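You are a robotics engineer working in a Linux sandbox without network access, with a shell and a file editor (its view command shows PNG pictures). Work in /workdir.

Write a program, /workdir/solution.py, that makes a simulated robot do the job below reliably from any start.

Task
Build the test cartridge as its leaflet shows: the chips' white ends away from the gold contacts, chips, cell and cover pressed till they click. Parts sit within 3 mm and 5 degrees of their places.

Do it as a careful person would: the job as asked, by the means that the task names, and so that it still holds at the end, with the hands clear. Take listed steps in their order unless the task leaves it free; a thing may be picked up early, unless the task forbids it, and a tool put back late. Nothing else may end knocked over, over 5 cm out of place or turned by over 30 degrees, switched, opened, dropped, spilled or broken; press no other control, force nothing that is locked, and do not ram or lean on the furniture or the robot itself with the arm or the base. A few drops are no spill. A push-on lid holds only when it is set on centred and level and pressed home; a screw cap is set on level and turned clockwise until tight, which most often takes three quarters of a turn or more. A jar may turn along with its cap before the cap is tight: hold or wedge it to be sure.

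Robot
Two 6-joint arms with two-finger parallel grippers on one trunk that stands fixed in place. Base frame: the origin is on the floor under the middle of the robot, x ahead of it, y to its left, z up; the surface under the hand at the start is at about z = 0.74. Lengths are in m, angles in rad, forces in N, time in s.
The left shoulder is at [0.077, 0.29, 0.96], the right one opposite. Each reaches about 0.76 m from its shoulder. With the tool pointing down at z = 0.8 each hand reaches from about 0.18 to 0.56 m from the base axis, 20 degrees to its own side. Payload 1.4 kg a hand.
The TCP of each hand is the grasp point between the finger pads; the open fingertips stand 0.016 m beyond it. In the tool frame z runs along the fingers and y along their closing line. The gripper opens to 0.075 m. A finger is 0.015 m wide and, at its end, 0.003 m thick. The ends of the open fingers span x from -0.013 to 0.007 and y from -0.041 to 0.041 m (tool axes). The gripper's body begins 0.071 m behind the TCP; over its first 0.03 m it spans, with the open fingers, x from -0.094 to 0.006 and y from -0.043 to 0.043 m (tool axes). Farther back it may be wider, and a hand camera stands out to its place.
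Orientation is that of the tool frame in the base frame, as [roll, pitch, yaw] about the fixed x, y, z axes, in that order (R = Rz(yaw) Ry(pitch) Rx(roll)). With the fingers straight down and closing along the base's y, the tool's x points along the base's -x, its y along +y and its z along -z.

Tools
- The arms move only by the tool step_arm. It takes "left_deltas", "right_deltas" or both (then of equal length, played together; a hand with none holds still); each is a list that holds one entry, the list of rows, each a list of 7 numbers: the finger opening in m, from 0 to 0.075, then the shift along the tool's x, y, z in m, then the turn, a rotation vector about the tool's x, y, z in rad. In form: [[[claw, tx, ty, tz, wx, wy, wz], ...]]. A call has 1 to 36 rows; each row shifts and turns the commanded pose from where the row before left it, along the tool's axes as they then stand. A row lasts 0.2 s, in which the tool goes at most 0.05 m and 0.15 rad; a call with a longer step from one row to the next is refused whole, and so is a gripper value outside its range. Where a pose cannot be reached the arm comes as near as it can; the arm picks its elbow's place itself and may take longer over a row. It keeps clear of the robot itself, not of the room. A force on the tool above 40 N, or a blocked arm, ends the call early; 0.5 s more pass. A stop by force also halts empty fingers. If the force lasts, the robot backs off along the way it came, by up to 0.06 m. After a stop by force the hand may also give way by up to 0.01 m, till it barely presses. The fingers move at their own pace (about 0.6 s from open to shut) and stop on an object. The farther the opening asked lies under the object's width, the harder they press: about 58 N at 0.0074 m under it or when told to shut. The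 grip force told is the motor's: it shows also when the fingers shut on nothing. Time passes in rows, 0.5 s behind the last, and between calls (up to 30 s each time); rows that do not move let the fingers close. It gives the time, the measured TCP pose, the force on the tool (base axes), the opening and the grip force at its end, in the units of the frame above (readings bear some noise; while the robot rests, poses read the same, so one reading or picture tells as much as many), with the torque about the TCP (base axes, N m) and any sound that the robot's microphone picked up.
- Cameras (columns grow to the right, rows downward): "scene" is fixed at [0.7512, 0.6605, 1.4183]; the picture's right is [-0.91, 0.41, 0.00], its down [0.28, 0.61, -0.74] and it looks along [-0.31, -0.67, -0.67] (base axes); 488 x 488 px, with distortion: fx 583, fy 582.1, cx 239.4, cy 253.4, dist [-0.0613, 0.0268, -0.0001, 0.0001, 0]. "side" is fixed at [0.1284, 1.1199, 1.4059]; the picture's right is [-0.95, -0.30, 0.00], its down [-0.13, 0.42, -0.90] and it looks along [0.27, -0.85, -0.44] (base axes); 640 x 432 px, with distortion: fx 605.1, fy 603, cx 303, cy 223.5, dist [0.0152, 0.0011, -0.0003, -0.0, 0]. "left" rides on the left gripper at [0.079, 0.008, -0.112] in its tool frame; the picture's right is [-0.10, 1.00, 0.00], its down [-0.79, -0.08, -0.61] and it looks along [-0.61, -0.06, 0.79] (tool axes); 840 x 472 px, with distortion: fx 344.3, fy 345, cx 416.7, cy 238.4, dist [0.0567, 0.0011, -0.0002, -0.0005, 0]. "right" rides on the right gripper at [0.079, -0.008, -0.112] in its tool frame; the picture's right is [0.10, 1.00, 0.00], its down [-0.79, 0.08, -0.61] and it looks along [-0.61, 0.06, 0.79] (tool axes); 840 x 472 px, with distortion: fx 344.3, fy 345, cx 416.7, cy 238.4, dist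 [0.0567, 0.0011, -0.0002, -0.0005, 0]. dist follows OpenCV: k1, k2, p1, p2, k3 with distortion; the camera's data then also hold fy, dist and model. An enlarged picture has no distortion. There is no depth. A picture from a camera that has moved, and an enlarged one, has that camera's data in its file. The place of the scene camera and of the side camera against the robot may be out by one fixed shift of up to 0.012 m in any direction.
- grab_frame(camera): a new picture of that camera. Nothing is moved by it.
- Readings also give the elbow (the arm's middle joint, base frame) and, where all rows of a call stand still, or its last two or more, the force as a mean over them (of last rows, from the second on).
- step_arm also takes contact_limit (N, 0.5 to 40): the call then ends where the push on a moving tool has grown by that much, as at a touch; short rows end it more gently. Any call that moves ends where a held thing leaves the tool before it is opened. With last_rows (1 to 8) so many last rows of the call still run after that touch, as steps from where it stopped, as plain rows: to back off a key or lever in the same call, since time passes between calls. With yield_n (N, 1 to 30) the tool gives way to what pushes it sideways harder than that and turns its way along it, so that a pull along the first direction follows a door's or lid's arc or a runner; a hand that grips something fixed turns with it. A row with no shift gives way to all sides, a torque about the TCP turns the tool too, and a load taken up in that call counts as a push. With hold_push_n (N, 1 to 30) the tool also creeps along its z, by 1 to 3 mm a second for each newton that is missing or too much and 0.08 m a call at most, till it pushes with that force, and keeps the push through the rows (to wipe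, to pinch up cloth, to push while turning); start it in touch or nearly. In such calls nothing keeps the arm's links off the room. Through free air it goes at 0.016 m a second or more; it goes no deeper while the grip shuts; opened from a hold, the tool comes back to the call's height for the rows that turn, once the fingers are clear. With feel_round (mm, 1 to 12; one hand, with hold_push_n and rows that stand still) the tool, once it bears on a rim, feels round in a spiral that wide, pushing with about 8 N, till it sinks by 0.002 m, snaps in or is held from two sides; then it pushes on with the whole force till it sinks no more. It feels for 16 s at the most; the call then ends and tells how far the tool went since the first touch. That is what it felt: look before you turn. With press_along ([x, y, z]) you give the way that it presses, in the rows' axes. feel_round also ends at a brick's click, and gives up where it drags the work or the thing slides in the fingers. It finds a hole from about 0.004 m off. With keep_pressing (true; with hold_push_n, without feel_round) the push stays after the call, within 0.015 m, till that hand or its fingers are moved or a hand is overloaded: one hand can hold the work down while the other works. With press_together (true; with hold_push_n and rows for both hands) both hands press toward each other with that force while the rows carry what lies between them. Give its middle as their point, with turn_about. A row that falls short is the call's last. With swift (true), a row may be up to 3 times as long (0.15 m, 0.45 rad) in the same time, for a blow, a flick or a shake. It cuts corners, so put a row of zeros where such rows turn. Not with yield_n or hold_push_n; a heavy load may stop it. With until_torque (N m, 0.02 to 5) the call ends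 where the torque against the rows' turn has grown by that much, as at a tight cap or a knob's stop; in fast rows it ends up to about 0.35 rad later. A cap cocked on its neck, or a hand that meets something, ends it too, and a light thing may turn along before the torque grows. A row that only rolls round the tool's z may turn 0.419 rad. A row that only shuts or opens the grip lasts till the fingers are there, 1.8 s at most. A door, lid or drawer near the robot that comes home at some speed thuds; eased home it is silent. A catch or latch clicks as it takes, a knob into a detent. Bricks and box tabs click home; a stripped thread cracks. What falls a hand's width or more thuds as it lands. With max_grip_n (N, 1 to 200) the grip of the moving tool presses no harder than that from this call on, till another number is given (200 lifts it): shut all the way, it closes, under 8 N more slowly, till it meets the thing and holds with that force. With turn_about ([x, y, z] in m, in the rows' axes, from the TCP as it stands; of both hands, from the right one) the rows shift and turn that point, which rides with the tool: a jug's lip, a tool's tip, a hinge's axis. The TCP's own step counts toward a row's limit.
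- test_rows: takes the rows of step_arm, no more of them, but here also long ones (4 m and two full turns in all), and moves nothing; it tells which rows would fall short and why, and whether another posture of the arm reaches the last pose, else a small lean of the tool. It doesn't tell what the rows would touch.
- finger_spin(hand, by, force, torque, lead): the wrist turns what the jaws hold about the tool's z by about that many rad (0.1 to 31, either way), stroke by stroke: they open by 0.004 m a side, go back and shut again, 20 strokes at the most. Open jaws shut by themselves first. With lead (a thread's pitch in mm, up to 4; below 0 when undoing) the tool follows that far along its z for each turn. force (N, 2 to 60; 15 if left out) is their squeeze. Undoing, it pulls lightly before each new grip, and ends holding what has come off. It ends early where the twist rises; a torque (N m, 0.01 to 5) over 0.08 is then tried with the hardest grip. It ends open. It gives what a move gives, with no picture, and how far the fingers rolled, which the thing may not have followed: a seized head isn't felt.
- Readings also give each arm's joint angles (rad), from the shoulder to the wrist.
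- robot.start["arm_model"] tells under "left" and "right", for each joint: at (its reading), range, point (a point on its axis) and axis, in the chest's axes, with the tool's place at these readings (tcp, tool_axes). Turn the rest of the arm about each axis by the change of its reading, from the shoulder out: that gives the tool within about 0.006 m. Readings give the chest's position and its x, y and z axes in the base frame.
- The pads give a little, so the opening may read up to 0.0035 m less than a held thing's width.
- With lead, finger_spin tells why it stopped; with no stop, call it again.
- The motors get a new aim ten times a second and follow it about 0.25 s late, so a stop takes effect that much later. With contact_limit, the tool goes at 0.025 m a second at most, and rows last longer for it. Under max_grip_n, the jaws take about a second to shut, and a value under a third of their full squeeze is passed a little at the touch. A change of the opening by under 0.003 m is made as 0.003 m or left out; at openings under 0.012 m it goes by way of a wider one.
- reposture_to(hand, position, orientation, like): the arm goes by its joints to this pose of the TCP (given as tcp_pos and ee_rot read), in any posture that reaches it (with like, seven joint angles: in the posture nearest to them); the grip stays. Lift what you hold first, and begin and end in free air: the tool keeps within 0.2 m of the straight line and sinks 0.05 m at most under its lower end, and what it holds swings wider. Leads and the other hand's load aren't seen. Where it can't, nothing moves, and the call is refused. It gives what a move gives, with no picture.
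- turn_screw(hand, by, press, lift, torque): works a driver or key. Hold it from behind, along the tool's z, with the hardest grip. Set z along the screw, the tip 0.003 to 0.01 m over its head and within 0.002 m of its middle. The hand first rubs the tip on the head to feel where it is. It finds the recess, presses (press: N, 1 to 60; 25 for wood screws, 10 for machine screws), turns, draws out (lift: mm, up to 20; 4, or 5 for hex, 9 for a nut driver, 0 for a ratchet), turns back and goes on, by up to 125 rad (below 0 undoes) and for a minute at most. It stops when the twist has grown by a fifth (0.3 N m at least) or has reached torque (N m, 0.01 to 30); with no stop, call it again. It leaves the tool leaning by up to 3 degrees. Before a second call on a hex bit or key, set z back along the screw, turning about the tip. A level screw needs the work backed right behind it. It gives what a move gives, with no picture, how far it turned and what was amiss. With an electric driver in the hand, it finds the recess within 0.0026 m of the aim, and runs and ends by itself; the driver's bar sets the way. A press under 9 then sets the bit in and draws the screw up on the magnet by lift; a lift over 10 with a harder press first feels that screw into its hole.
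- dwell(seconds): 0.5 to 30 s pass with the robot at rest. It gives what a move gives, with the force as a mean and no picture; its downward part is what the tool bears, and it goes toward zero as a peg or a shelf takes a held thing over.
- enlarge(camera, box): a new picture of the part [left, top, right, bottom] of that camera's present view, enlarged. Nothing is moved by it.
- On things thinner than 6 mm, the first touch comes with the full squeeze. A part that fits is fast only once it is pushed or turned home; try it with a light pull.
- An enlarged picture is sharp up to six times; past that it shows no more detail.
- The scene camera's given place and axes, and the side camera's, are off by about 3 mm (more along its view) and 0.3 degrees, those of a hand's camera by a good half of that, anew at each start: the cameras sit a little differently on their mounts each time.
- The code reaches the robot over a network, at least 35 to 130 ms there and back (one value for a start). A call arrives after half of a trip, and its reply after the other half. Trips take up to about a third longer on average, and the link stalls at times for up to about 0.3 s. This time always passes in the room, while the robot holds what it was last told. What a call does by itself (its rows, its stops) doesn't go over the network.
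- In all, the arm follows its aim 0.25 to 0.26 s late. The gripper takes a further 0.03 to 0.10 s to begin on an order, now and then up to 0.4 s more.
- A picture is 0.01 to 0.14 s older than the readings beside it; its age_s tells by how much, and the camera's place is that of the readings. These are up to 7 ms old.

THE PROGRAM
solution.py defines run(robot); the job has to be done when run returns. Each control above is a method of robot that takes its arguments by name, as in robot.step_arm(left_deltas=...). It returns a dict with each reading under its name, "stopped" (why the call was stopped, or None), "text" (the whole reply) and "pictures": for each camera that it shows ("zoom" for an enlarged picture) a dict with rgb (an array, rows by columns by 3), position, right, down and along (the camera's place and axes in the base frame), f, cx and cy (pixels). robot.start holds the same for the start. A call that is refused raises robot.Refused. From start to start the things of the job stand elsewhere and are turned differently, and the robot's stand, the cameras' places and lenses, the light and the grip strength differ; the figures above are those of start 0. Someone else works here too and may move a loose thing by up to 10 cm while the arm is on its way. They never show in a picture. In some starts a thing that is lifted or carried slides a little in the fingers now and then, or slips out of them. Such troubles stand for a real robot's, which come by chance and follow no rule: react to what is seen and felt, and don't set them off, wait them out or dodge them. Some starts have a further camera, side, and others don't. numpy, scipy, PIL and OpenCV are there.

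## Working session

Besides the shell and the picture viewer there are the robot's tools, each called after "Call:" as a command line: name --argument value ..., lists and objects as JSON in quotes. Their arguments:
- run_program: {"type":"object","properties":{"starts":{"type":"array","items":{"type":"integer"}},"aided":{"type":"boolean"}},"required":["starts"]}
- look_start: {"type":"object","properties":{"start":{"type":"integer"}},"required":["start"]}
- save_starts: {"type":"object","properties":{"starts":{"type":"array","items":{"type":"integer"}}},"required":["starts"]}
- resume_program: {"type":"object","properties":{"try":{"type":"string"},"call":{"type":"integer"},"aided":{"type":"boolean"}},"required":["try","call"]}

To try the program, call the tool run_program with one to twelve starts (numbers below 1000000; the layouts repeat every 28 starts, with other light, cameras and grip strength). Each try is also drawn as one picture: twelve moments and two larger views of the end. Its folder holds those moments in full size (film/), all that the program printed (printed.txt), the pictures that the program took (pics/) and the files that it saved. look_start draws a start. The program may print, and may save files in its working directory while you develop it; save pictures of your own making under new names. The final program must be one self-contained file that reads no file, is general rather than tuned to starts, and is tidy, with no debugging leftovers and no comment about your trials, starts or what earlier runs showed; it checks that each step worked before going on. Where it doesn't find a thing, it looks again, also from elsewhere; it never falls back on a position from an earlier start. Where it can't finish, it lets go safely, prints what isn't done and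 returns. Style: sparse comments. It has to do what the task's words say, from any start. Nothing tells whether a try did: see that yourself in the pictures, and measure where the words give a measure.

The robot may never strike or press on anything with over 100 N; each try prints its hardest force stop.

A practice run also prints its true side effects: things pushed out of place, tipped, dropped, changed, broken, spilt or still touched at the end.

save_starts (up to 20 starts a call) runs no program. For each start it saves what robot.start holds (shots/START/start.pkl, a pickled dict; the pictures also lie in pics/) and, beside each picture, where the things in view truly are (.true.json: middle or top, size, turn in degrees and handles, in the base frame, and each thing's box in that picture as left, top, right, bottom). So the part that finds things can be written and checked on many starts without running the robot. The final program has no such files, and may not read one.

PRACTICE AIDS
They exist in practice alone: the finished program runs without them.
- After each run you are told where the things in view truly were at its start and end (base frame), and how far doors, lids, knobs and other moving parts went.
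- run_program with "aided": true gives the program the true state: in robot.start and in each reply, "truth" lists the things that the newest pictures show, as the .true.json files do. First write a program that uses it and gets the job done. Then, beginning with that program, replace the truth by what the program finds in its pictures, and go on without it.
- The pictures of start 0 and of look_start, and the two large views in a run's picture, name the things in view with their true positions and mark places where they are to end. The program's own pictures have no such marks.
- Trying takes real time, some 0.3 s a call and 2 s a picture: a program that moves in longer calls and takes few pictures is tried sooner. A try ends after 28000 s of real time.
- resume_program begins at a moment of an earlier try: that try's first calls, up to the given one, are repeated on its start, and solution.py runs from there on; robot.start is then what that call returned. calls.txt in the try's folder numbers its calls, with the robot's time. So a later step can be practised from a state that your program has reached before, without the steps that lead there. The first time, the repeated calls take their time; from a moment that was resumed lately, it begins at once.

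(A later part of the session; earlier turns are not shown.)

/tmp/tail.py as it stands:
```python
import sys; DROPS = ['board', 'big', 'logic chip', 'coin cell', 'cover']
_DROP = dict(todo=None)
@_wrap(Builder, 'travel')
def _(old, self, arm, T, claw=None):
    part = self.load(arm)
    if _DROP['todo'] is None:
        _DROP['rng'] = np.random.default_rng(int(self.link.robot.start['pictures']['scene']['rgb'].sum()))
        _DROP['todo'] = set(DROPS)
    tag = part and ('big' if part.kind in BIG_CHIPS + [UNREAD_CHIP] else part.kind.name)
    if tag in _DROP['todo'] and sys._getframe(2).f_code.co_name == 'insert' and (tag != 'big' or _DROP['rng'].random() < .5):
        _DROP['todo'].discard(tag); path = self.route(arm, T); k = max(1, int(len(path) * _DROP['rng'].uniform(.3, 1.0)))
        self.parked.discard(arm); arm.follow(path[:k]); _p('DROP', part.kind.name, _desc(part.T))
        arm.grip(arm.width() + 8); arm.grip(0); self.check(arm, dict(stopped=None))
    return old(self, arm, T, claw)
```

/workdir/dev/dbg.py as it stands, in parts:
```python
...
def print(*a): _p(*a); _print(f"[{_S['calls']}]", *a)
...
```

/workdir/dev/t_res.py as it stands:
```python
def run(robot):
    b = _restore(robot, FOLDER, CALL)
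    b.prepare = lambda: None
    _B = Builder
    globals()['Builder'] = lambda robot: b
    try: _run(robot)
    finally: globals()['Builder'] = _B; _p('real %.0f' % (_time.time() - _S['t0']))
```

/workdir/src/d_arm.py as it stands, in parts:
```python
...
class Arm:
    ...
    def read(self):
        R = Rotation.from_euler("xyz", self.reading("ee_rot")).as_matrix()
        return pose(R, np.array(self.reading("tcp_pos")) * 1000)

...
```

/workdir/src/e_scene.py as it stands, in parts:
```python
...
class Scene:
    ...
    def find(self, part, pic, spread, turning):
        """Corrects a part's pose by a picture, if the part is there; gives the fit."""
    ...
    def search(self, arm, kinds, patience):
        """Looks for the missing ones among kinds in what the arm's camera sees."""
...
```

```bash
cd /workdir && cat src/c_parts.py; cat dev/t_drop.py
```

```text
# ---------------------------------------------------------------- the kit and its parts
# A part's origin is the middle of its underside. Built in, its x points away from the contacts.

BLACK, WHITE, GREY, TIN = (28, 22, 20), (240, 235, 225), (150, 145, 140), Shape.METAL
MAT, WOOD, PINK, GREEN = (85, 130, 165), (215, 160, 85), (225, 120, 130), (25, 135, 55)
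GOLD, CREAM, SLATE, TINNED = (235, 180, 50), (225, 215, 195), (105, 100, 100), (170, 160, 148)
LABELS = {"program chip": (215, 30, 15), "picture chip": (235, 190, 25),
          "memory chip": (20, 80, 200)}
SIDES = (-1, 1)
QUADRANTS = list(itertools.product(SIDES, SIDES))
TABLE, LEAFLET_FOOT = -11, 125  # in the kit's frame: a height, and a distance behind its middle
FOAMS = [(-44.8, 124.8 + 54.9 * k, 18.7, 11.1) for k in range(3)] + [(-45, -125, 13.7, 7.3)]
SOCKETS = [(45 - 23 * k, 19, 10.27, 7.62, 14) for k in range(3)] + [(-19.5, 13.9, 6.47, 3.81, 10)]


def kit_shape():
    s = Shape()
    s.patch(-900, 900, -1500, 1500, TABLE - 30, (200, 195, 185), 0.001)
    s.box(-100, 100, -280, 280, TABLE + 0.5, -1.3, (190, 145, 75), 0.3)
    s.box(-99.7, 99.7, -279.7, 279.7, -1.3, 0, MAT, 1)
    s.patch(-96.75, -85.6, -48.1, 48.1, 0.35, WHITE)
    s.ground()
    for x, y, length, width in FOAMS:
        s.box(x - length, x + length, y - width, y + width, 0, 12.1, PINK, 0.7)
        for row in np.array(SIDES) * (width - 3.48):
            s.patch(x + 1.4 - length, x - 1.4 + length, y + row - 0.8, y + row + 0.8, 12.12, (50, 10, 12))
    s.loft(ring(-45, -195, 9.6, 0, 16), ring(-45, -195, 9.6, 10, 16), PINK)
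    for a, b in QUADRANTS:
        for x, y0, y1 in ((29.5, 48.35, 62.35), (15.45, 62.35, 69.45)):
            low, high = (rect(a * x - 15, a * 36.5 - 15, b * y0, b * y1, z) for z in (0, 2.35))
            s.walls(low, high, (95, 65, 30), 0.4)
            s.face(high, WOOD, 0.7)
    for b in SIDES:
        s.box(28, 68, 185 + b * 25, 185 + b * 35, 0, 12, WOOD, 0.1)
    return s.done()


def shell_shape():
    s = Shape()
    s.box(-29, 29, -62, 62, 0, 2.76, GREY)
    rim = [rect(-x, x, -y, y, z) for x, y, z in (
        (26.4, 59.4, 2.76), (26.4, 59.4, 4.8), (25.7, 58.75, 7.15), (24.6, 57.6, 7.15),
        (24.6, 57.6, 2.76))]
    for low, high, weight in zip(rim, rim[1:], (0.3, 0.3, 0.5, 0.3)):
        s.walls(low, high, GREY, weight)
    for x, y in ((4, 33), (4, -10), (10, -42), (-19, 52), (-19, -52)):
        s.loft(ring(x, y, 4.2, 2.76), ring(x, y, 4.2, 7), GREY)
    for y in (-52, 52):
        s.walls(ring(-19, y, 2.23, 7), ring(-19, y, 2.23, 10.2), GREY)
        s.loft(ring(-19, y, 2.23, 10.2), ring(-19, y, 1.4, 13.2), GREY)
    return s.done()


def board_shape():
    s, floor, top = Shape(), 1.67, 7.33
    s.box(-25, 25, -58, 58, 0, floor, GREEN, 0.7)
    for y in (-52, 52):
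        s.face(ring(-19, y, 2.55, floor + 0.02, 16), (20, 45, 60), 0.5)
    for y in range(-42, 43, 3):
        s.patch(-24.78, -18, y - 1.08, y + 1.08, floor + 0.1, GOLD, 0.5)
    for y, length, width, row, pins in SOCKETS:
        m = length - 0.77
        for border, colour in ((0.64, (205, 220, 195)), (0.41, GREEN)):
            a, b = length + border, width + border
            s.patch(4 - a, 4 + a, y - b, y + b, floor + 0.07 - border / 10, colour, 0.7)
        s.walls(*(rect(4 - length, 4 + length, y - width, y + width, z) for z in (floor, top)), SLATE)
        s.patch(4 - m, 4 + m, y - row + 1.33, y + row - 1.33, top, SLATE, 0.5)
        for d in SIDES:
            c = y + d * row
            s.patch(4 + d * m, 4 + d * length, y - width, y + width, top, SLATE, 0.5)
            s.patch(4 - m, 4 + m, c + d * 1.33, y + d * width, top, SLATE, 0.5)
            neck, foot = (rect(4.84 - m, 3.16 + m, c - 0.49, c + 0.49, z)
                          for z in (top - 0.84, floor + 0.05))
            s.walls(rect(4 - m, 4 + m, c - 1.33, c + 1.33, top), neck, (85, 80, 80), 0.3)
            s.walls(neck, foot, BLACK)
            s.face(foot, BLACK)
            for x in 4 + (np.arange(pins) - (pins - 1) / 2) * 2.54:
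                s.patch(x - 0.67, x + 0.67, c + d * 1.48, c + d * 2.32, top + 0.05, TINNED, 0.3)
    s.loft(ring(6, -42, 13.6, floor, 20), ring(6, -42, 13.6, 4.1, 20), CREAM)
    s.face(ring(6, -42, 4, 4.12, 20), GOLD)
    for angle in (55, 125, -55, -125):
        tab = [apply(shift(6, -42) @ turn(z=angle), rect(r, 15.05, -3.05, 3.05, z))
               for r, z in ((12.46, floor), (12.46, 6.14), (13.47, 7.69))]
        s.walls(tab[0], tab[1], CREAM, 0.3)
        s.loft(tab[1], tab[2], CREAM, 0.3)
    return s.done()


def chip_shape(label, length, width, row, pins):
    s = Shape()
    s.box(-length, length, -width, width, 5.6, 9.6, BLACK, 0.8)
    s.patch(length - 6.75, length - 0.6, 0.35 - width, width - 0.35, 9.98, WHITE)
    if label:
        s.patch(-17.45, 10.24, -6.82, 6.82, 9.98, label)
    for x, d in itertools.product((np.arange(pins) - (pins - 1) / 2) * 2.54, SIDES):
        s.box(x - 0.75, x + 0.75, d * (row - 0.6), d * (row + 0.3), 5.17, 7.73, TIN, 0.4)
        s.box(x - 0.33, x + 0.33, d * (row - 0.29), d * (row + 0.29), 0, 5.17, TIN, 0.15)
    return s.done()


def cell_shape(dark=False):
    """Its face is dark, within a bright bevel, when it mirrors the gripper."""
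    s, bright = Shape(), (205, 200, 190)
    low, high, top = (ring(0, 0, r, z, 32) for r, z in ((12.25, 0.83), (12.25, 4.5), (11.75, 4.92)))
    s.walls(low, high, TIN)
    s.face(low[::-1], bright)
    if dark:
        s.walls(high, top, bright)
        s.face(top, (70, 64, 55))
    else:
        s.face(high, bright)
    s.patch(-4.52, 4.52, -0.83, 0.83, 4.94, (55, 48, 45), 0.5 if dark else 1)
    s.patch(-0.83, 0.83, -4.52, 4.52, 4.95, (55, 48, 45), 0.5 if dark else 1)
    return s.done()


def cover_shape():
    s = Shape()
    s.box(-29, 29, -62, 62, 10, 19.1, GREY, 0.7)
    s.box(27, 29, -62, 62, 0, 10, GREY, 0.3)
    for d in SIDES:
        s.box(-29, 27, d * 60, d * 62, 0, 10, GREY, 0.3)
        s.box(-29, -27, d * 48, d * 60, 0, 10, GREY, 0.3)
    s.patch(-16.9, -7, -48, 48, 19.66, BLACK)
    bars = [(20, 30, 200), (220, 25, 20), (220, 25, 200), (25, 200, 35), (25, 205, 205),
            (230, 220, 25), WHITE]
    for y, colour in zip(np.arange(7) * 96 / 7 - 48, bars):
        s.patch(-7, 23, y, y + 96 / 7, 19.66, colour)
    return s.done()


KIT = kit_shape()
KIT_BOXES = [(-900, 900, -1500, 1500, -200, TABLE), (-100, 100, -280, 280, -50, 0),
             (-54.6, -35.4, -204.6, -185.4, -50, 10), (28, 68, 150, 160, -50, 12),
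             (28, 68, 210, 220, -50, 12), (-51.4, 21.4, 48.3, 69.4, -50, 2.44),
             (-51.4, 21.4, -69.4, -48.3, -50, 2.44),
             *[(x - a, x + a, y - b, y + b, -50, 12.6) for x, y, a, b in FOAMS]]


# ---------------------------------------------------------------- the gripper

FINGER = np.array([(-94, 6.5, 32, -66), (-32.1, 6.5, 12.5, -25), (-26.6, 6, 7.66, -12.4),
                   (-5.9, 6.15, 2.75, 14.55)])  # sections: x from, x to, thickness, z
TIP = 15.5
EYE = np.array([79.0, 0, -112])


def finger_shape(d, weight):
    s = Shape()
    sections = [rect(x0, x1, 0, d * thick, z) for x0, x1, thick, z in FINGER]
    s.walls(sections[0], sections[1], BLACK, 0)
    s.walls(sections[1], sections[2], BLACK, weight)
    s.loft(sections[2], sections[3], BLACK, weight)
    return s.done()


def palm_shape():
    s = Shape()
    s.box(-94, 8, -70, 70, -101, -62, BLACK, 0)
    return s.done()


def finger_points():
    points = []
    for z in (TIP, 14, 12, 9.5, 6.5, 3, -1, -6, -12, -19, -27, -38, -52, -66):
        x0, x1, thick = (np.interp(z, FINGER[:, 3], FINGER[:, k]) for k in range(3))
        points += itertools.product(np.linspace(x0, x1, 7), (0, thick), [z])
    return np.array(points)


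PALM = palm_shape()
FINGERS = {(d, weight): finger_shape(d, weight) for d in SIDES for weight in (0, 1)}
HAND_POINTS = np.vstack([finger_points(), finger_points() * [1, -1, 1],
                         lattice((-94, 8, -45, 45, -101, -66), 35),
                         lattice((62, 96, -22, 22, -128, -96), 22),
                         lattice((-80, 10, -45, 45, -210, -130), 45)])
CAMERA_ROOM = lattice((45, 125, -45, 45, -150, -75), 40)
HAND_SPREAD = np.zeros_like(HAND_POINTS)
HAND_SPREAD[:2 * len(finger_points()), 1] = np.repeat([0.5, -0.5], len(finger_points()))


def finger_bodies(T, width, weight=0):
    return [(FINGERS[d, weight], T @ shift(y=d * width / 2)) for d in SIDES]


def hand_points(tools, widths):
    """Points all over the gripper, for one tool pose and opening or for stacks of them."""
    P = HAND_POINTS + np.multiply.outer(widths, HAND_SPREAD)
    return P @ np.swapaxes(tools[..., :3, :3], -1, -2) + tools[..., None, :3, 3]


def pad_pose(lean, band):
    """The leaning tool whose lowest band of pad is centred over the origin and just reaches it."""
    x, z = np.meshgrid(np.arange(-27, 6.3, 0.25), np.arange(TIP, -12, -0.25))
    on_pad = x >= np.interp(z, FINGER[:, 3], FINGER[:, 0])
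    T = tool_pose((0, 0, 0), 0, lean)
    P = apply(T, np.c_[x[on_pad], 0 * x[on_pad], z[on_pad]])
    low = P[:, 2].min()
    return shift(-P[P[:, 2] < low + band, 0].mean(), 0, -low) @ T


PADS, TIPS = ([pad_pose(lean, band) for lean in range(-35, 46, 5)] for band in (3.5, 0.3))


# ---------------------------------------------------------------- kinds of parts

UPRIGHT, UPSIDE_DOWN = [(0, 0)], [(180, 0)]
LEANING = [(25, 0), (-25, 0), (0, 20), (0, -20), (100, 0), (-100, 0)]
LEANING_OVER = [(155, 0), (180, 20), (115, 0), (90, 0)]


class Kind:
    """A sort of part.

    boxes: the room it takes. jaws: its pinches. seat: its place, in the part that it goes on. hover: the height over that place
    at which it is clear. proud: how high it stays until it is pressed. presses: how the fingers
    may stand on it for that, each (yaw, opening). rests: the rolls and pitches that it may lie
    in, likely ones first. homes: its places in the kit. guises: other ways it may look.
    """

    DEPTHS = ((4.4, 0), (1.7, 0.4), (0.8, 1), (0, 2))

    def __init__(self, name, shape, boxes, jaws, on, seat, hover, proud=0.0, presses=(),
                 rests=(UPRIGHT, UPSIDE_DOWN), homes=(), guises=()):
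        self.name, self.shape, self.boxes, self.on, self.seat = name, shape, boxes, on, seat
        self.hover, self.proud, self.presses = hover, proud, presses
        self.rests, self.homes, self.guises = rests, homes, guises
        low, high = np.min(boxes, 0)[::2], np.max(boxes, 0)[1::2]
        self.bounds = np.c_[low, high].ravel()
        self.corners = lattice(self.bounds, 1000)
        self.feet = self.corners[self.corners[:, 2] == 0]
        self.middle, self.radius, self.top = (low + high) / 2, norm(high - low) / 2, high[2]
        tools = [(turn(y=side) @ turn(z=flip) @ shift(z=-depth) @ pad, shallow)
                 for side in (0, 90, 180, 270) for flip in (0, 180)
                 for depth, shallow in self.DEPTHS for pad in PADS]
        grips = [(before @ tool, after @ tool, width, cost + shallow)
                 for before, after, width, cost in jaws for tool, shallow in tools]
        self.grips, self.holds, self.widths, self.costs = map(np.array, zip(*grips))


def pinch(middle, yaw, width, cost=0, skew=0, roll=0):
    """Two faces to hold. Fingers that come askew, to reach farther, turn the part as they shut."""
    before, after = (shift(*middle) @ turn(z=angle) @ turn(x=roll) for angle in (yaw + skew, yaw))
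    return before, after, width + abs(skew) / 4 + abs(roll) / 10, cost + abs(skew) / 6 + abs(roll) / 3


def big_chip(name, label, y, rests):
    jaws = [pinch((0, 0, 7.6), 90, 36.5), *[pinch((x, 0, 7.6), 0, 15.8, abs(x) / 8) for x in (0, 8, -8)]]
    return Kind(name, chip_shape(label, 18.25, 7.14, 7.62, 14), [(-18.25, 18.25, -7.9, 7.9, 0, 10)],
                jaws, BOARD, shift(4, y, 1.9), 7.5, 3.4, [(90, 22)], rests)


SHELL = Kind("bottom shell", shell_shape(),
             [(-29, 29, -62, 62, 0, 2.76), (-26.4, 26.4, 57.6, 59.4, 0, 7.15),
              (-26.4, 26.4, -59.4, -57.6, 0, 7.15), (24.6, 26.4, -59.4, 59.4, 0, 7.15),
              (-26.4, -24.6, -59.4, 59.4, 0, 7.15), (-21.3, -16.7, 49.7, 54.3, 0, 13.2),
              (-21.3, -16.7, -54.3, -49.7, 0, 13.2)],
             [pinch((0, 0, 2.4), 90, 58)], None, shift(-15, 0, 0), 6, homes=[shift(-15, 0, 0)])
BOARD = Kind("board", board_shape(),
             [(-25, 25, -58, 58, 0, 1.67), (-15, 23, -11.3, 55.3, 0, 7.33),
              (-9.9, 17.9, -25.9, -13.1, 0, 7.33), (-7.6, 19.6, -55.6, -28.4, 0, 4.1),
              (-5.1, 17.1, -33.5, -27.9, 0, 7.69), (-5.1, 17.1, -56.1, -50.5, 0, 7.69)],
             [pinch((0, 0, 0.8), 90, 50, 4),
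              *[pinch((4, -1, 5.6), 90, 38, 0, skew) for skew in (0, -8, 8, -15, 15)]], SHELL, shift(z=7), 9.5,
             homes=[shift(48, 185, 12)])
BIG_CHIPS = [big_chip(name, label, socket[0], (UPRIGHT, LEANING))
             for (name, label), socket in zip(LABELS.items(), SOCKETS)]
UNREAD_CHIP = big_chip("big chip", None, SOCKETS[1][0], (UPSIDE_DOWN, LEANING_OVER))
LOGIC_CHIP = Kind("logic chip", chip_shape(None, 13.19, 3.34, 3.81, 10),
                  [(-13.2, 13.2, -4.1, 4.1, 0, 10)],
                  [pinch((0, 0, 7.6), 0, 8.2), pinch((0, 0, 7.6), 90, 26.4)], BOARD, shift(4, -19.5, 1.9),
                  7.5, 3.4, [(90, 14)], (UPRIGHT + UPSIDE_DOWN, LEANING + LEANING_OVER),
                  [shift(-45, -125, 6.8)])
CELL = Kind("coin cell", cell_shape(), [(-12.3, 12.3, -12.3, 12.3, 0, 5)],
            [pinch((0, 0, 3.2), yaw, 24.6) for yaw in (0, 45, 90, 135)], BOARD, shift(6, -42, 4.1),
            6, 1.2, [(yaw, 12) for yaw in range(0, 180, 30)], homes=[shift(-45, -195, 10)],
            guises=[cell_shape(dark=True)])
COVER = Kind("cover", cover_shape(), [(-29, 29, -62, 62, 0, 19.6)],
             [pinch((0, y, 12.4), 90, 58, abs(y) / 25) for y in (0, -25, 25)]
             + [pinch((0, y, 12.4), 90, 58, 2, skew, roll)
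                for y in (-42, 42) for skew in (0, -15, 15) for roll in (0, -8, 8)], SHELL, shift(z=2.76), 8, 1.5,
             [(0, 50), (90, 30)])
STEPS = [[SHELL], [BOARD], BIG_CHIPS, [LOGIC_CHIP], [CELL], [COVER]]
_DROP = dict(todo=None)
@_wrap(Builder, 'travel')
def _(old, self, arm, T, claw=None):
    part = self.load(arm)
    if _DROP['todo'] is None:
        _DROP['rng'] = np.random.default_rng(int(self.link.robot.start['pictures']['scene']['rgb'].sum()))
        _DROP['todo'] = set(DROPS)
    tag = part and ('big' if part.kind in BIG_CHIPS + [UNREAD_CHIP] else part.kind.name)
    if tag in _DROP['todo'] and sys._getframe(2).f_code.co_name == 'insert' and (tag != 'big' or _DROP['rng'].random() < .5):
        _DROP['todo'].discard(tag); path = self.route(arm, T); k = max(1, int(len(path) * _DROP['rng'].uniform(.3, 1.0)))
        self.parked.discard(arm); arm.follow(path[:k]); _p('DROP', part.kind.name, _desc(part.T))
        arm.grip(arm.width() + 8); arm.grip(0); self.check(arm, dict(stopped=None))
    return old(self, arm, T, claw)
```

```bash
cd /workdir && ls runs/054_start107 | head -20; ls runs/054_start107 | wc -l; grep -n "DROP\|Trouble\|snap" runs/054_start107/log.txt | head -40
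```

```text
calls.txt
d010_find.pkl
d011_find.pkl
d012_find.pkl
d013_find.pkl
d014_ident.pkl
d015_ident.pkl
d016_ident.pkl
d017_ident.pkl
d018_ident.pkl
d018_wide.pkl
d023_find.pkl
d025_find.pkl
d027_find.pkl
d029_find.pkl
d032_find.pkl
d037_find.pkl
d043_find.pkl
d049_find.pkl
d051_find.pkl
250
32:[ 57]   DROP board [383.7  76.7 788.3] yaw -25 tilt 1
33:[ 59] Trouble: the board slipped out of the fingers
60:[114]   DROP memory chip [518.2 -71.  786.3] yaw -0 tilt 0
61:[116] Trouble: the memory chip slipped out of the fingers
81:[193] Trouble: the memory chip does not sit in its place
97:[264] Trouble: the memory chip does not sit in its place
113:[335] Trouble: the memory chip does not sit in its place
129:[406] Trouble: the memory chip does not sit in its place
145:[481] Trouble: the memory chip does not sit in its place
161:[552] Trouble: the memory chip does not sit in its place
177:[623] Trouble: the memory chip does not sit in its place
193:[694] Trouble: the memory chip does not sit in its place
209:[765] Trouble: the memory chip does not sit in its place
225:[838] Trouble: the memory chip does not sit in its place
```

```bash
cd /workdir && cat dev/dbg.py; cat build.sh res.sh
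```

```text
# ======== development tail: tracing
import time as _time, pickle as _pickle, traceback as _tb
np.set_printoptions(precision=1, suppress=True, linewidth=200)
_S = dict(calls=0, k=0, t0=_time.time(), depth=0, b=None)
_print = print
def _p(*a): _print(f"[{_S['calls']:3d}]" + '  ' * _S['depth'], *a, file=open('log.txt', 'a'))
def print(*a): _p(*a); _print(f"[{_S['calls']}]", *a)
def _overlay(pic, bodies):
    d = Drawing(pic, bodies); e = d.outline(len(bodies), 4); im = pic.rgb[:, :, ::-1].copy()
    for u, v in np.rint(e['uv']).astype(int): im[v, u] = (255, 0, 255)
    return im
def _snap(pic, tag, extra=()):
    sc = _S['b'].scene; im = _overlay(pic, sc.bodies() + list(extra))
    cv2.putText(im, f"{_S['calls']} {tag}", (5, 22), 0, .7, (255, 0, 255), 2)
    _S['k'] += 1; cv2.imwrite(f"o{_S['calls']:03d}_{_S['k'] % 10}.jpg", im)
def _dump(tag, **kw):
    _pickle.dump({k: (dict(v.__dict__, rgb=cv2.imencode('.jpg', v.rgb[:, :, ::-1], [1, 95])[1]) if isinstance(v, Picture) else v) for k, v in kw.items()}, open(f"d{_S['calls']:03d}_{tag}.pkl", 'wb'))
def _state():
    sc = _S['b'].scene
    return dict(kit=sc.kit, fastened=[k.name for k in sc.fastened], parts=[(p.kind.name, p.T, p.built, p.arm and p.arm.hand) for p in sc.parts], arms={h: (a.T, a.width()) for h, a in sc.arms.items()})
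def _wrap(cls, name):
    def deco(f):
        old = getattr(cls, name)
        setattr(cls, name, lambda self, *a, **k: f(old, self, *a, **k))
    return deco
def _desc(T): return f"{T[:3,3]} yaw {heading(T) if T[2,2]>0 else np.arctan2(-T[0,1],T[1,1])/DEG:.0f} tilt {tilt(T):.0f}"
@_wrap(Link, 'call')
def _(old, self, control, **kw):
    t = _time.time(); r = old(self, control, **kw); _S['calls'] += 1; _S[control] = _S.get(control, 0) + _time.time() - t
    for l in r['text'].split('\n'):
        if l.startswith('heard'): _p('***', l)
        elif control in ('step_arm', 'reposture_to') and not re.match(r'((left|right)_(tcp_pos|ee_rot|wrist_force|ft_torque|gripper_width|grip_force|joint angles|elbow|mean force)|chest \w+|time_s|\w+ joints allow a turn.*): [-\[\]\d., e]*$', l): _p('TEXT', l[:330])
    if control == 'reposture_to': _p('RESTATE')
    if r.get('stopped'): _p('STOP', r['stopped'][:90])
    return r
@_wrap(Builder, '__init__')
def _(old, self, robot): _S['b'] = self; old(self, robot)
@_wrap(Arm, 'calibrate')
def _(old, self):
    m = self.mount; old(self); _p('mount', self.hand, self.mount[:3, 3] - m[:3, 3])
@_wrap(Scene, 'find_kit')
def _(old, self, pic=None):
    old(self, pic); _p('kit', None if self.kit is None else _desc(self.kit) + ' %.1f' % heading(self.kit))
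_fit = fit_pose
def fit_pose(*a, **k):
    _S['fit'] = _fit(*a, **k); _S['fits'] = _S.get('fits', [])[-3:] + [_S['fit']]; return _S['fit']
@_wrap(Scene, 'look')
def _(old, self, arm, focus=None, on_board=False, slack=0):
    T = arm.T; _S['fits'] = []; pic = old(self, arm, focus, on_board, slack); f = max(_S['fits'], key=lambda f: f.score * f.sure(.4)) if slack else _S['fit']; d = gap(T, arm.T); _S['look'] = f; _S['pic'] = _S['wide'] = pic
    if focus is None and (not f.sure(.6) or norm(d[:3]) > 4 or slack and norm(d[:3]) > 1.5) or f.points > 25 and not f.sure(.5) or norm(d[:3]) > 4 and focus is not None:
        _p('look' + ' again' * bool(slack), arm.hand, 'wide' if focus is None else 'zoom', d, '%.2f' % f.score, f.points); _snap(pic, 'look')
    return pic
@_wrap(Scene, 'fit')
def _(old, self, *a):
    _S['pfit'] = old(self, *a); return _S['pfit']
@_wrap(Scene, 'find')
def _(old, self, part, pic, spread, turning):
    T = part.T; st = _state(); f = old(self, part, pic, spread, turning); ok = f.sure(); _S['pic'] = pic
    if not f.sure(.62) or norm(gap(T, f.T)[:3]) > 4 or norm(gap(T, f.T)[3:]) > 6:
        _p('find', part.kind.name, ok, gap(T, f.T), '%.2f' % f.score, f.points); _snap(pic, 'find', [(part.kind.shape, part.T)])
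    _dump('find', pic=pic, state=st, name=part.kind.name, T=T, spread=spread, turning=turning, result=(f.T, f.score, f.points))
    return f
@_wrap(Scene, 'read_chip')
def _(old, self, part, pic, spread, turning):
    T, k = part.T, part.kind; _dump('read', pic=pic, state=_state(), name=k.name, T=T, spread=spread, turning=turning); ok = old(self, part, pic, spread, turning)
    if not ok or k is not part.kind or norm(gap(T, part.T)) > 5: _p('read', ok, k.name, '->', part.kind.name, gap(T, part.T)); _snap(pic, 'read')
    return ok
@_wrap(Scene, 'identify')
def _(old, self, pic, kinds, spot):
    t = _time.time(); st = _state(); ok = old(self, pic, kinds, spot)
    _p('identify', kinds[0].name, spot, ok, '(%.1fs)' % (_time.time() - t)); _snap(pic, 'identify')
    _dump('ident', pic=pic, state=st, kinds=[k.name for k in kinds], spot=spot)
    return ok
@_wrap(Scene, 'add')
def _(old, self, part): old(self, part); _p('FOUND', part.kind.name, _desc(part.T))
@_wrap(Scene, 'search')
def _(old, self, arm, kinds, patience):
    _p('search', arm.hand, _desc(arm.T)); old(self, arm, kinds, patience); _S['pic'] = _S['wide']; _snap(_S['pic'], 'searched')
    _dump('wide', pic=_S['pic'], state=_state())
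@_wrap(Builder, 'home')
def _(old, self, arm, now, target, marks, back, tolerance, observe):
    log = []
    def obs():
        observe(); log.append(gap(target(), now()))
    try: return old(self, arm, now, target, marks, back, tolerance, obs)
    finally:
        _p('home', len(log), ' '.join(str(g[:3]) for g in log[:-1]), log[-1] if log else '', 'look %.2f' % _S['look'].score); _snap(_S['pic'], 'home')
@_wrap(Builder, 'misfit')
def _(old, self, part):
    m = old(self, part)
    if m[0] < 8 and m != _S.get('m'): _p('misfit', np.array(m), gap(self.scene.seat(part.kind), part.T)); _snap(_S['pic'], 'misfit')
    _S['m'] = m
    return m
@_wrap(Builder, 'close_on')
def _(old, self, arm, part, G, width, back):
    _p('close', arm.hand, 'w', width, _desc(part.T @ G))
    try: old(self, arm, part, G, width, back)
    finally: _p('gripped %.1f' % arm.width(), gap(part.T @ G, arm.T)); _snap(_S['pic'], 'gripped')
@_wrap(Builder, 'shut')
def _(old, self, arm, width, back):
    log, grip = [], arm.grip
    def g(*a, **k):
        r = grip(*a, **k); log.append('%.1f@%.1f' % (arm.width(), arm.T[2, 3])); return r
    arm.grip = g
    try: return old(self, arm, width, back)
    finally:
        del arm.grip
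        if len(log) > 1: _p('SHUT', *log)
@_wrap(Builder, 'bear_down')
def _(old, self, arm, part, force):
    log, push = [], arm.push
    def p(*a, **k):
        r = push(*a, **k); log.append(str(np.array(arm.reading('wrist_force')).round())); return r
    arm.push = p; f0 = np.array(arm.reading('wrist_force')).round(); T0 = arm.T
    try: old(self, arm, part, force); ok = part.clicked
    finally: del arm.push
    _p('bear', ok, f0, *log, 'grip %.0f' % arm.reading('grip_force'), _desc(T0))
@_wrap(Builder, 'pull_free')
def _(old, self, part):
    arms = self.arms.values()
    for a in arms:
        def p(*x, a=a, push=a.push, **k):
            r = push(*x, **k); _p(a.hand, np.array(a.reading('wrist_force')).round(), a.read()[:3, 3]); return r
        a.push = p
    try: old(self, part)
    finally:
        for a in arms: del a.push
_KINDS = {k.name: k for k in sum(STEPS, []) + [UNREAD_CHIP]}
def _save():
    b = _S['b']; sc = b.scene
    if _S.get('saved') == _S['calls']: return
    _S['saved'] = _S['calls']
    if not _S.get('start'): _S['start'] = 1; _pickle.dump(b.link.robot.start if not _S.get('resumed') else _S['resumed'], open('start.pkl', 'wb'))
    _pickle.dump(dict(kit=sc.kit, fastened=[k.name for k in sc.fastened], parked=[a.hand for a in b.parked], readings={k: v for k, v in b.link.readings.items() if k != 'pictures'},
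        parts=[(p.kind.name, p.lying, p.built, p.arm and p.arm.hand, p.held) for p in sc.parts],
        arms={h: dict(T=a.T, aim=a.aim, claw=a.claw, mount=a.mount, drift=a.drift, err=dict(a.error.__dict__)) for h, a in sc.arms.items()}), open(f"s{_S['calls']:03d}.pkl", 'wb'))
def _restore(robot, folder, call):
    class R:
        start = _pickle.load(open(f'/workdir/runs/{folder}/start.pkl', 'rb'))
        def __getattr__(s, n): return getattr(robot, n)
    _S['resumed'] = R.start; b = Builder(R()); st = _pickle.load(open(f'/workdir/runs/{folder}/s{call:03d}.pkl', 'rb')); sc = b.scene
    b.link.readings.update(st['readings']); sc.kit = st['kit']; sc.fastened = [_KINDS[n] for n in st.get('fastened', [])]; b.parked = {b.arms[h] for h in st['parked']}; _S['calls'] = call
    for h, d in st['arms'].items():
        a = b.arms[h]; a.error.__dict__.update(d.pop('err')); a.__dict__.update(d); a.drift = np.r_[a.drift, 0, 0, 0][:6]
    for name, T, built, h, held in st['parts']:
        p = Part(_KINDS[name], T); p.built, p.arm, p.held = built, h and b.arms[h], held
        (sc.fastened.append(p.kind) if built and p.kind.presses else sc.parts.append(p))
    return b
def _trace(name):
    @_wrap(Builder, name)
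    def _(old, self, *a, **k):
        _save(); part = a[0] if a and isinstance(a[0], Part) else None
        _p(name.upper(), *([part.kind.name, _desc(part.T)] if part else []), 't=%.0f real=%.0f' % (self.link.readings['time_s'], _time.time() - _S['t0'])); _S['depth'] += 1
        try: return old(self, *a, **k)
        finally:
            _S['depth'] -= 1
for _n in ('inspect', 'dislodge', 'pull_free', 'pick', 'lay_down', 'hand_over', 'insert', 'press', 'recover', 'set_aside'): _trace(_n)
_DUMP = False
_run = run
def run(robot):
    try: _run(robot)
    finally: _p('real %.0f' % (_time.time() - _S['t0']), {k: round(_S.get(k, 0)) for k in ('step_arm', 'enlarge', 'grab_frame')}, 'cpu %.0f' % _time.process_time())
#!/bin/bash
# build.sh [final | extra tail file]: makes solution.py
cd /workdir
cat src/[a-y]_*.py > solution.py
[ "$1" = final ] || cat dev/dbg.py $1 >> solution.py
python -c "import ast;ast.parse(open('solution.py').read())" && wc -l solution.py
#!/bin/bash
# res.sh folder call: builds a solution that goes on from a saved state
cd /workdir; (echo "FOLDER, CALL = '$1', $2"; cat dev/t_res.py) > /tmp/tail.py; ./build.sh /tmp/tail.py
```

```bash
cd /workdir && sed -n 58,100p runs/054_start107/log.txt | cut -c1-220; ls runs/054_start107/o1[1-9]*
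```

```text
[111]   gripped 35.6 [-0.2 -0.4 -0.9  0.1 -0.   0.1]
[113] INSERT memory chip [ 443.1 -155.1  764.8] yaw -149 tilt 1 t=153 real=297
[114]   DROP memory chip [518.2 -71.  786.3] yaw -0 tilt 0
[116] Trouble: the memory chip slipped out of the fingers
[116] RECOVER t=164 real=307
[120] kit [529.4 -69.1 751. ] yaw -0 tilt 0 -0.1
[121] search right [455.9 -71.  900.1] yaw 0 tilt 170
[122] look right wide [ 2.5  3.9  0.9  0.1 -0.5 -0.2] 0.85 1383
[125] find memory chip True [ 2.2  0.1 -0.1 -0.8 -8.9 -0.6] 0.90 256
[125] FOUND memory chip [520.5 -70.5 763.2] yaw -1 tilt 9
[125] misfit [2.5 3.3 8.9] [ 2.2  0.1  3.3 -0.8 -8.9 -0.6]
[125] INSPECT memory chip [520.5 -70.5 763.2] yaw -1 tilt 9 t=177 real=327
[128] misfit [1.8 3.2 8.5] [ 1.6 -0.   3.2 -0.6 -8.5 -0.4]
[128] PRESS memory chip [519.9 -70.6 763.1] yaw -0 tilt 9 t=182 real=335
[132]   home 1  [-0.6 -0.2  1.9 -0.   0.3 -0.1] look 0.88
[145]   bear False [ 0. -0.  1.] [ 6.  2. 10.] [ 2.  0. 14.] [ 1.  0. 17.] [-0. -0. 21.] [-3. -2. 26.] grip 0 [518.1 -70.9 790.8] yaw 90 tilt 160
[147]   misfit [1.9 2.8 8.1] [ 1.7  0.2  2.8  0.3 -8.1 -0.2]
[151]   home 2 [-0.7  1.2  3.5] [ 0.5  0.4 -0.  -0.3 -0.  -0.1] look 0.85
[168]   bear False [-3. -1.  4.] [ 1.  1. 13.] [ 0.  1. 17.] [-0.  0. 21.] [-2. -1. 24.] [-3.  1. 27.] [-3. -1. 27.] [-3. -1. 30.] grip 0 [518.  -70.8 790.3] yaw 90 tilt 160
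[170]   misfit [1.9 2.8 8.1] [ 1.7  0.   2.8  0.4 -8.1 -0.1]
[174]   home 2 [-0.7  1.1  2.4] [-0.3 -0.3 -0.1  0.1 -0.  -0. ] look 0.86
[191]   bear False [-9. -3.  3.] [ 4.  2. 11.] [ 1.  1. 15.] [-1. -0. 19.] [-2. -0. 23.] [-4. -1. 26.] [-3. -2. 27.] [-2. -2. 28.] grip 0 [517.7 -71.3 789.7] yaw 90 tilt 160
[193]   misfit [1.9 2.8 8.1] [ 1.7  0.1  2.8  0.3 -8.1  0. ]
[193] Trouble: the memory chip does not sit in its place
[193] RECOVER t=246 real=459
[196] kit [530.3 -69.1 751. ] yaw -0 tilt 0 -0.1
[196] misfit [1.9 2.8 8.1] [ 1.7  0.1  2.8  0.3 -8.1  0. ]
[196] INSPECT memory chip [520.  -70.5 762.7] yaw -0 tilt 8 t=252 real=467
[199] misfit [1.7 3.2 8.3] [ 1.5 -0.1  3.2 -0.2 -8.3 -0.1]
[199] PRESS memory chip [519.8 -70.7 763.1] yaw -0 tilt 8 t=259 real=476
[203]   home 1  [-0.7 -0.3  1.9 -0.2  0.1 -0.1] look 0.88
[216]   bear False [-3. -1.  1.] [ 6.  2. 10.] [ 2.  1. 13.] [ 2.  1. 17.] [-1.  0. 21.] [-3. -2. 25.] grip 0 [517.8 -71.  790.7] yaw 90 tilt 160
[218]   misfit [1.9 2.8 8.2] [ 1.7  0.1  2.8  0.3 -8.1  0.1]
[220]   home 1  [-0.2  0.5  2.6 -0.   0.2 -0.1] look 0.87
[237]   bear False [7. 2. 3.] [7. 2. 8.] [ 2.  1. 13.] [ 1.  0. 17.] [ 0. -0. 21.] [-3. -0. 24.] [-3. -1. 27.] [-4. -1. 28.] grip 0 [517.9 -70.3 791. ] yaw 90 tilt 160
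[239]   misfit [1.9 2.7 8.1] [ 1.7  0.1  2.7  0.3 -8.1  0.2]
[245]   home 3 [-1.1  2.8  3.4] [ 0.  -1.4 -1.8] [ 0.6  0.1  1.2 -0.2 -0.1  0.1] look 0.87
[262]   bear False [-6. -2.  4.] [ 2.  0. 12.] [ 3.  1. 16.] [ 0.  0. 19.] [-2. -0. 23.] [-2. -1. 26.] [-3. -1. 27.] [-2. -0. 27.] grip 0 [519.  -71.1 790.4] yaw 90 tilt 160
[264]   misfit [2.  2.9 8.2] [ 1.7  0.   2.9  0.2 -8.2  0.2]
[264] Trouble: the memory chip does not sit in its place
[264] RECOVER t=323 real=579
[267] kit [529.8 -69.  751. ] yaw -0 tilt 0 -0.1
[267] misfit [2.  2.9 8.2] [ 1.7  0.   2.9  0.2 -8.2  0.2]
runs/054_start107/o111_1.jpg
runs/054_start107/o122_2.jpg
runs/054_start107/o125_3.jpg
runs/054_start107/o125_4.jpg
runs/054_start107/o125_5.jpg
runs/054_start107/o128_6.jpg
runs/054_start107/o132_7.jpg
runs/054_start107/o147_8.jpg
runs/054_start107/o151_9.jpg
runs/054_start107/o170_0.jpg
runs/054_start107/o174_1.jpg
runs/054_start107/o193_2.jpg
runs/054_start107/o196_3.jpg
runs/054_start107/o199_4.jpg
```

```bash
cd /workdir && cat > dev/presses.py <<'E'
import sys,re,glob
out=[]
for r in sys.argv[1:]:
    for f in sorted(glob.glob(f'/workdir/runs/{r}_start*/log.txt')):
        L=open(f).read().split('\n')
        for i,l in enumerate(L):
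            if ' PRESS ' in l:
                name=re.search(r'PRESS (.*?) \[',l).group(1)
                m=next((x for x in L[:i][::-1] if 'misfit' in x),'')
                bears=[]
                for x in L[i+1:]:
                    if re.search(r'PICK|PRESS|INSPECT|RECOVER|INSERT|real',x): break
                    if 'bear ' in x: bears.append('T' if 'bear True' in x else 'F')
                out.append((name,''.join(bears),m[m.find('misfit')+7:],f.split('/')[-2],l[:5]))
for o in sorted(out):
    if o[0]!='cover' or o[1]!='T': print(*o)
print(len(out))
E
python dev/presses.py 043 047 048 049 050 054 | cut -c1-140
```

```text
coin cell T [0.2 1.3 0.5] [ 0.2 -0.   1.3  0.  -0.5  0.3] 054_start110 [355]
coin cell T [0.3 1.7 0.1] [0.  0.2 1.7 0.1 0.  0.4] 054_start105 [378]
coin cell T [0.4 1.7 0.6] [ 0.3 -0.3  1.7  0.6  0.1 -0. ] 043_start41 [269]
coin cell T [0.4 1.8 0. ] [-0.3  0.1  1.8 -0.  -0.   0.3] 054_start102 [452]
coin cell T [0.5 1.6 0.5] [ 0.3 -0.3  1.6  0.5  0.1 -0.2] 050_start99 [393]
coin cell T [0.6 1.8 0.2] [-0.3 -0.5  1.8  0.2 -0.1  0.2] 047_start75 [296]
coin cell T [0.6 1.8 0.5] [ 0.1 -0.5  1.8  0.5 -0.  -0.3] 050_start96 [300]
coin cell T [0.7 1.8 0.3] [ 0.4 -0.6  1.8  0.3  0.1  0.1] 043_start48 [281]
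coin cell T [0.7 1.9 0.3] [ 0.3 -0.6  1.9  0.3  0.   0. ] 050_start92 [339]
logic chip FFF [ 1.4  3.5 10.9] [  1.1  -0.1   3.5  -0.5 -10.9   0.7] 054_start108 [430]
logic chip FFF [ 1.7  3.2 11. ] [  1.4  -0.1   3.2  -0.4 -11.    0.6] 054_start108 [359]
logic chip FFF [ 1.8  3.2 11.4] [  1.5   0.1   3.2  -0.2 -11.4   0.2] 054_start108 [292]
logic chip T [ 1.8  0.6 10.1] [ 0.4  1.6  0.6 10.1  0.   0.5] 054_start109 [390]
logic chip T [ 1.8  3.  13.8] [  1.4   0.    3.   -1.2 -13.8  -0.2] 043_start43 [280]
logic chip T [0.2 1.6 1.4] [ 0.2  0.   1.6  0.6 -1.3  0.2] 050_start95 [214]
logic chip T [0.4 1.5 0.8] [ 0.4  0.   1.5  0.  -0.8 -0.1] 048_start64 [279]
logic chip T [0.4 1.7 0.1] [ 0.4 -0.   1.7  0.1  0.1 -0.2] 043_start51 [256]
logic chip T [0.4 1.9 0.3] [ 0.4 -0.   1.9  0.  -0.3  0.2] 049_start83 [301]
logic chip T [0.4 2.5 0.3] [ 0.4  0.   2.5 -0.  -0.3 -0. ] 049_start79 [265]
logic chip T [0.5 1.7 0.4] [ 0.5  0.1  1.7  0.4  0.1 -0.3] 047_start58 [260]
logic chip T [0.5 2.4 0.7] [ 0.4  0.3  2.4  0.7 -0.  -0.1] 049_start77 [253]
logic chip T [0.5 2.5 1.8] [ 0.4  0.1  2.5 -1.7  0.6 -0.8] 054_start112 [458]
logic chip T [1.  2.7 8.2] [ 0.8  0.   2.7 -0.6 -8.2  0.8] 054_start108 [499]
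memory chip FFF [0.2 1.6 3.4] [ 0.1 -0.   1.6 -0.1 -3.4 -0.1] 049_start76 [183]
memory chip FFF [1.7 3.2 8.3] [ 1.5 -0.   3.2 -0.1 -8.3  0.4] 054_start107 [341]
memory chip FFF [1.7 3.2 8.3] [ 1.5 -0.1  3.2 -0.2 -8.3  0.1] 054_start107 [270]
memory chip FFF [1.7 3.2 8.3] [ 1.5 -0.1  3.2 -0.2 -8.3 -0.1] 054_start107 [199]
memory chip FFF [1.8 3.2 8.2] [ 1.5 -0.   3.2 -0.1 -8.2  0.9] 054_start107 [629]
memory chip FFF [1.8 3.2 8.2] [ 1.5 -0.1  3.2 -0.3 -8.2  0.7] 054_start107 [412]
memory chip FFF [1.8 3.2 8.5] [ 1.6 -0.   3.2 -0.6 -8.5 -0.4] 054_start107 [128]
memory chip FFF [1.8 3.3 8.2] [ 1.5 -0.1  3.3 -0.3 -8.2  0.9] 054_start107 [700]
memory chip FFF [1.9 3.2 8.3] [ 1.6 -0.   3.2 -0.  -8.3  0.9] 054_start107 [487]
memory chip FFF [2.  3.2 8.4] [ 1.6 -0.   3.2 -0.1 -8.4  0.9] 054_start107 [558]
memory chip FFF [2.  3.2 8.4] [ 1.6 -0.1  3.2 -0.2 -8.4  0.9] 054_start107 [771]
memory chip FFT [1.2 3.2 6.4] [ 1.1  0.   3.2  0.1 -6.4  0.1] 050_start99 [233]
memory chip FFT [1.2 3.6 9.8] [ 0.9  0.   3.6  0.5 -9.8 -0.2] 043_start43 [194]
memory chip FT [1.2 3.3 8.3] [ 0.9  0.   3.3  0.5 -8.3 -0.2] 049_start85 [ 93]
memory chip FT [1.4 2.6 7.6] [ 1.2  0.   2.6  1.  -7.5  0.1] 047_start57 [ 87]
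memory chip FT [1.4 3.  8. ] [ 1.2 -0.   3.  -0.4 -8.   0. ] 049_start81 [132]
memory chip T [0.5 3.4 0.4] [ 0.4  0.   3.4 -0.2 -0.4 -0.4] 049_start83 [232]
memory chip T [0.5 3.6 1.2] [ 0.4 -0.1  3.6  1.1 -0.2  0.3] 048_start74 [143]
memory chip T [0.6 1.6 0.9] [ 0.5 -0.   1.6  0.3 -0.8 -0.3] 054_start109 [157]
memory chip T [0.6 2.3 6.4] [ 0.5  0.   2.3 -0.2 -6.4  0.1] 050_start94 [ 94]
memory chip T [0.6 5.3 2.7] [ 0.6 -0.   5.3  0.9  2.5  0. ] 047_start55 [224]
memory chip T [0.7 2.7 7.1] [ 0.6 -0.   2.7 -0.4 -7.1 -0. ] 054_start104 [292]
memory chip T [0.8 1.8 3. ] [ 0.7 -0.   1.8  1.3 -2.7 -0.1] 047_start53 [118]
memory chip T [0.8 2.6 5.6] [ 0.7 -0.   2.6  0.6 -5.5 -0.1] 048_start64 [216]
memory chip T [0.9 1.6 0.9] [ 0.9 -0.   1.6 -0.3 -0.8  0.1] 048_start62 [ 89]
memory chip T [1.2 2.5 7. ] [ 1.  -0.   2.5 -0.8 -7.   0.1] 043_start46 [149]
picture chip FT [0.8 3.  7.5] [ 0.6  0.1  3.   0.5 -7.5 -0.2] 049_start83 [143]
picture chip FT [0.9 3.3 5.5] [ 0.8 -0.   3.3 -0.1 -5.5 -0. ] 049_start86 [ 95]
picture chip FT [1.  2.6 7.2] [ 0.8 -0.   2.6 -0.5 -7.1 -0.1] 054_start102 [253]
picture chip FT [1.1 3.  6.9] [ 0.9 -0.1  3.  -0.5 -6.9  0.2] 047_start58 [ 83]
picture chip T [0.2 1.5 0.7] [0.1 0.  1.5 0.6 0.3 0.2] 047_start75 [212]
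picture chip T [0.4 2.2 2.5] [ 0.4 -0.   2.2  2.4 -0.8  0.1] 049_start80 [183]
picture chip T [0.4 2.4 0.7] [ 0.4  0.   2.4  0.2 -0.7 -0.2] 043_start50 [ 94]
picture chip T [0.5 1.8 0.4] [ 0.4  0.   1.8 -0.3 -0.2  0.3] 050_start99 [136]
picture chip T [0.5 4.  1.4] [ 0.5  0.1  4.  -1.3 -0.4 -0.2] 049_start84 [145]
picture chip T [0.6 3.6 1.5] [ 0.5 -0.1  3.6  1.5 -0.2 -0.4] 047_start52 [183]
picture chip T [0.8 2.7 6.8] [ 0.7 -0.   2.7 -0.1 -6.8  0.1] 054_start104 [376]
picture chip T [0.8 3.  6.1] [ 0.7  0.1  3.   0.2 -6.1  0.2] 047_start70 [ 99]
picture chip T [0.8 3.1 5.7] [ 0.7 -0.   3.1  0.5 -5.7 -0.2] 054_start108 [247]
program chip FT [2.1 5.4 0.1] [-1.4  1.5  5.4 -0.1  0.   0.1] 054_start106 [188]
program chip T [0.2 0.9 3.8] [-0.   0.1  0.9  3.7  0.6  0.3] 054_start100 [329]
program chip T [0.4 1.2 0.6] [ 0.3  0.   1.2  0.6 -0.1 -0.3] 047_start58 [214]
program chip T [0.4 1.7 2.1] [0.4 0.  1.7 2.1 0.3 0. ] 050_start89 [162]
program chip T [0.5 0.8 3.7] [ 0.   0.3  0.8  3.7 -0.1  0.5] 050_start92 [162]
program chip T [0.5 1.7 1. ] [ 0.5 -0.   1.7  0.9 -0.3  0. ] 043_start45 [268]
program chip T [0.5 1.8 2.2] [ 0.5 -0.   1.8  0.8 -2.1 -0.1] 049_start76 [114]
program chip T [0.5 1.9 1.5] [ 0.4 -0.3  1.9 -1.4 -0.3  0.2] 047_start56 [ 93]
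program chip T [0.6 2.9 7. ] [ 0.4  0.1  2.9  0.9 -7.  -0.2] 043_start41 [ 99]
91
```

```bash
cd /workdir && n=$(grep -n "DROP logic" runs/054_start109/log.txt | cut -d: -f1); sed -n "$((n-6)),$((n+50))p" runs/054_start109/log.txt | cut -c1-200
```

```text
[274] misfit [0.4 0.3 0.4] [ 0.3  0.1  0.3  0.3 -0.2  0.1]
[274] PICK logic chip [476.5 -95.8 758.1] yaw -0 tilt 0 t=346 real=664
[278]   close right w 26.4 [475.2 -99.6 780.8] yaw 90 tilt 150
[282]   home 2 [-1.3 -1.2  1.8] [-0.6  0.1 -0.   0.3  0.2  0.3] look 0.82
[285]   gripped 25.4 [-0.   0.4 -0.5 -0.   0.1  0.3]
[287] INSERT logic chip [474.1 -94.5 774.1] yaw 0 tilt 2 t=365 real=692
[288]   DROP logic chip [496.2 -42.9 788.1] yaw 0 tilt 1
[290] Trouble: the logic chip slipped out of the fingers
[290] RECOVER t=370 real=696
[294] kit [523.1  29.7 751. ] yaw 0 tilt 0 0.0
[295] search right [434.  -42.9 900.4] yaw 0 tilt 170
[297] find logic chip False [-0.2  1.1 -1.9  0.3 -0.  -0.4] 0.41 45
[298] find logic chip False [-0.9 -2.3 -0.8 -0.3 -0.1  0.2] 0.18 33
[299] find logic chip False [-1.9 -2.4 -1.7 -0.3 -0.6 -0.6] 0.13 11
[300] FOUND logic chip [503.5 -60.9 761.6] yaw 34 tilt 180
[300] identify logic chip [506.8 -62.8 751. ] True (6.6s)
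[300] PICK logic chip [503.5 -60.9 761.6] yaw 34 tilt 180 t=381 real=720
[303]   close right w 8.2 [499.3 -63.9 767.2] yaw 35 tilt 139
[305]   home 1  [-1.1 -0.4  2.5 -0.2  0.2 -0.1] look 0.78
[308]   gripped 7.0 [-1.1  0.5  0.  -0.6  0.1  0.1]
[310] HAND_OVER logic chip [502.9 -60.8 775.2] yaw 35 tilt 179 t=399 real=738
[315]   look left wide [-0.1  2.1  3.8  0.2  0.4 -0. ] 0.86 872
[318]   find logic chip False [ 2.9  2.3 -2.7 -6.1  3.3  5. ] 0.10 10
[320]   find logic chip False [ -5.9  -0.2  16.9 -11.2  -2.1  17.6] 0.19 14
[320] Trouble: the logic chip is not where it was
[320] RECOVER t=414 real=760
[324]   SET_ASIDE logic chip [374.9  20.5 853.1] yaw -39 tilt 91 t=424 real=769
[325]     kit [519.9  26.1 751. ] yaw 0 tilt 0 0.2
[327]     TEXT stopped in row 17 (right hand): the force on the tool changed by as much as was asked; the commanded pose now lies on the row's line, as far along as the tool got
[327]     STOP stopped in row 17 (right hand): the force on the tool changed by as much as was asked; the
[330] kit [522.9  28.2 751. ] yaw 0 tilt 0 0.0
[332] RESTATE
[333] search left [335.   30.8 904.3] yaw -0 tilt 175
[335] find logic chip False [-1.2  1.3 -1.2 -0.8  3.7  1.4] 0.49 30
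[336] find logic chip True [ 3.5 -3.1 -1.8 -1.4  2.4 -0.3] 0.76 167
[336] FOUND logic chip [383.3  30.6 750.2] yaw 29 tilt 180
[336] PICK logic chip [383.3  30.6 750.2] yaw 29 tilt 180 t=447 real=794
[339]   close left w 8.2 [382.7  30.5 756.2] yaw 30 tilt 175
[345]   home 3 [2.9 0.7 1.6] [ 1.4  0.6 -1.5] [0.5 0.4 0.1 0.2 0.2 0.1] look 0.91
[348]   gripped 7.3 [ 0.5 -0.   0.8 -0.1 -0.4 -0. ]
[350] HAND_OVER logic chip [380.5  29.4 764.7] yaw 29 tilt 178 t=463 real=816
[356]   find logic chip True [ 4.9  2.5 -3.2 -3.4 -1.5  0.2] 0.58 78
[356]   close right w 26.4 [373.4 -68.6 859.3] yaw -81 tilt 118
[358]   home 1  [ 1.  -1.2  1.6 -1.7 -0.8 -0.1] look 0.77
[361]   gripped 25.4 [-0.4  0.7 -0.4 -1.6 -0.6 -0.3]
[365] INSERT logic chip [369.1 -44.8 857.8] yaw 62 tilt 96 t=490 real=856
[374]   home 3 [-0.5 -0.   1.8] [-0.7  1.2  0.2] [ 0.1  0.3 -0.1  0.3  0.3  0.2] look 0.78
[376]   misfit [0.9 5.4 4.1] [0.5 0.6 5.4 4.1 0.3 0.6]
[380]   *** heard: snap
[385]   bear True [ 2. -0.  5.] [4. 1. 8.] [ 6.  1. 11.] [-1.  0. 10.] grip 45 [510.5   6.3 787.1] yaw 91 tilt 144
[388]   find logic chip False [ 0.7 -0.6 -0.6  2.6  0.2 -0.5] 0.46 134
[390]   find logic chip True [ 0.7 -0.1 -0.7  5.7 -0.  -0.5] 0.50 110
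[390] misfit [ 1.8  0.6 10.1] [ 0.4  1.6  0.6 10.1  0.   0.5]
[390] PRESS logic chip [510.2  10.6 760.5] yaw 1 tilt 10 t=518 real=917
[396]   home 2 [-1.3  1.5  1.8] [-0.6  0.4  0.  -0.2  0.2  0.1] look 0.83
[413]   bear True [-0.  0.  2.] [5. 3. 5.] [5. 3. 7.] [ 4.  2. 11.] [ 4.  2. 12.] [ 1.  2. 17.] [ 1.  0. 20.] [-0. -0. 23.] grip 0 [510.2   5.4 789.3] yaw 90 tilt 150
[415]   find logic chip True [ 0.1 -1.7 -0.7 -9.8 -0.3  0.3] 0.52 129
```

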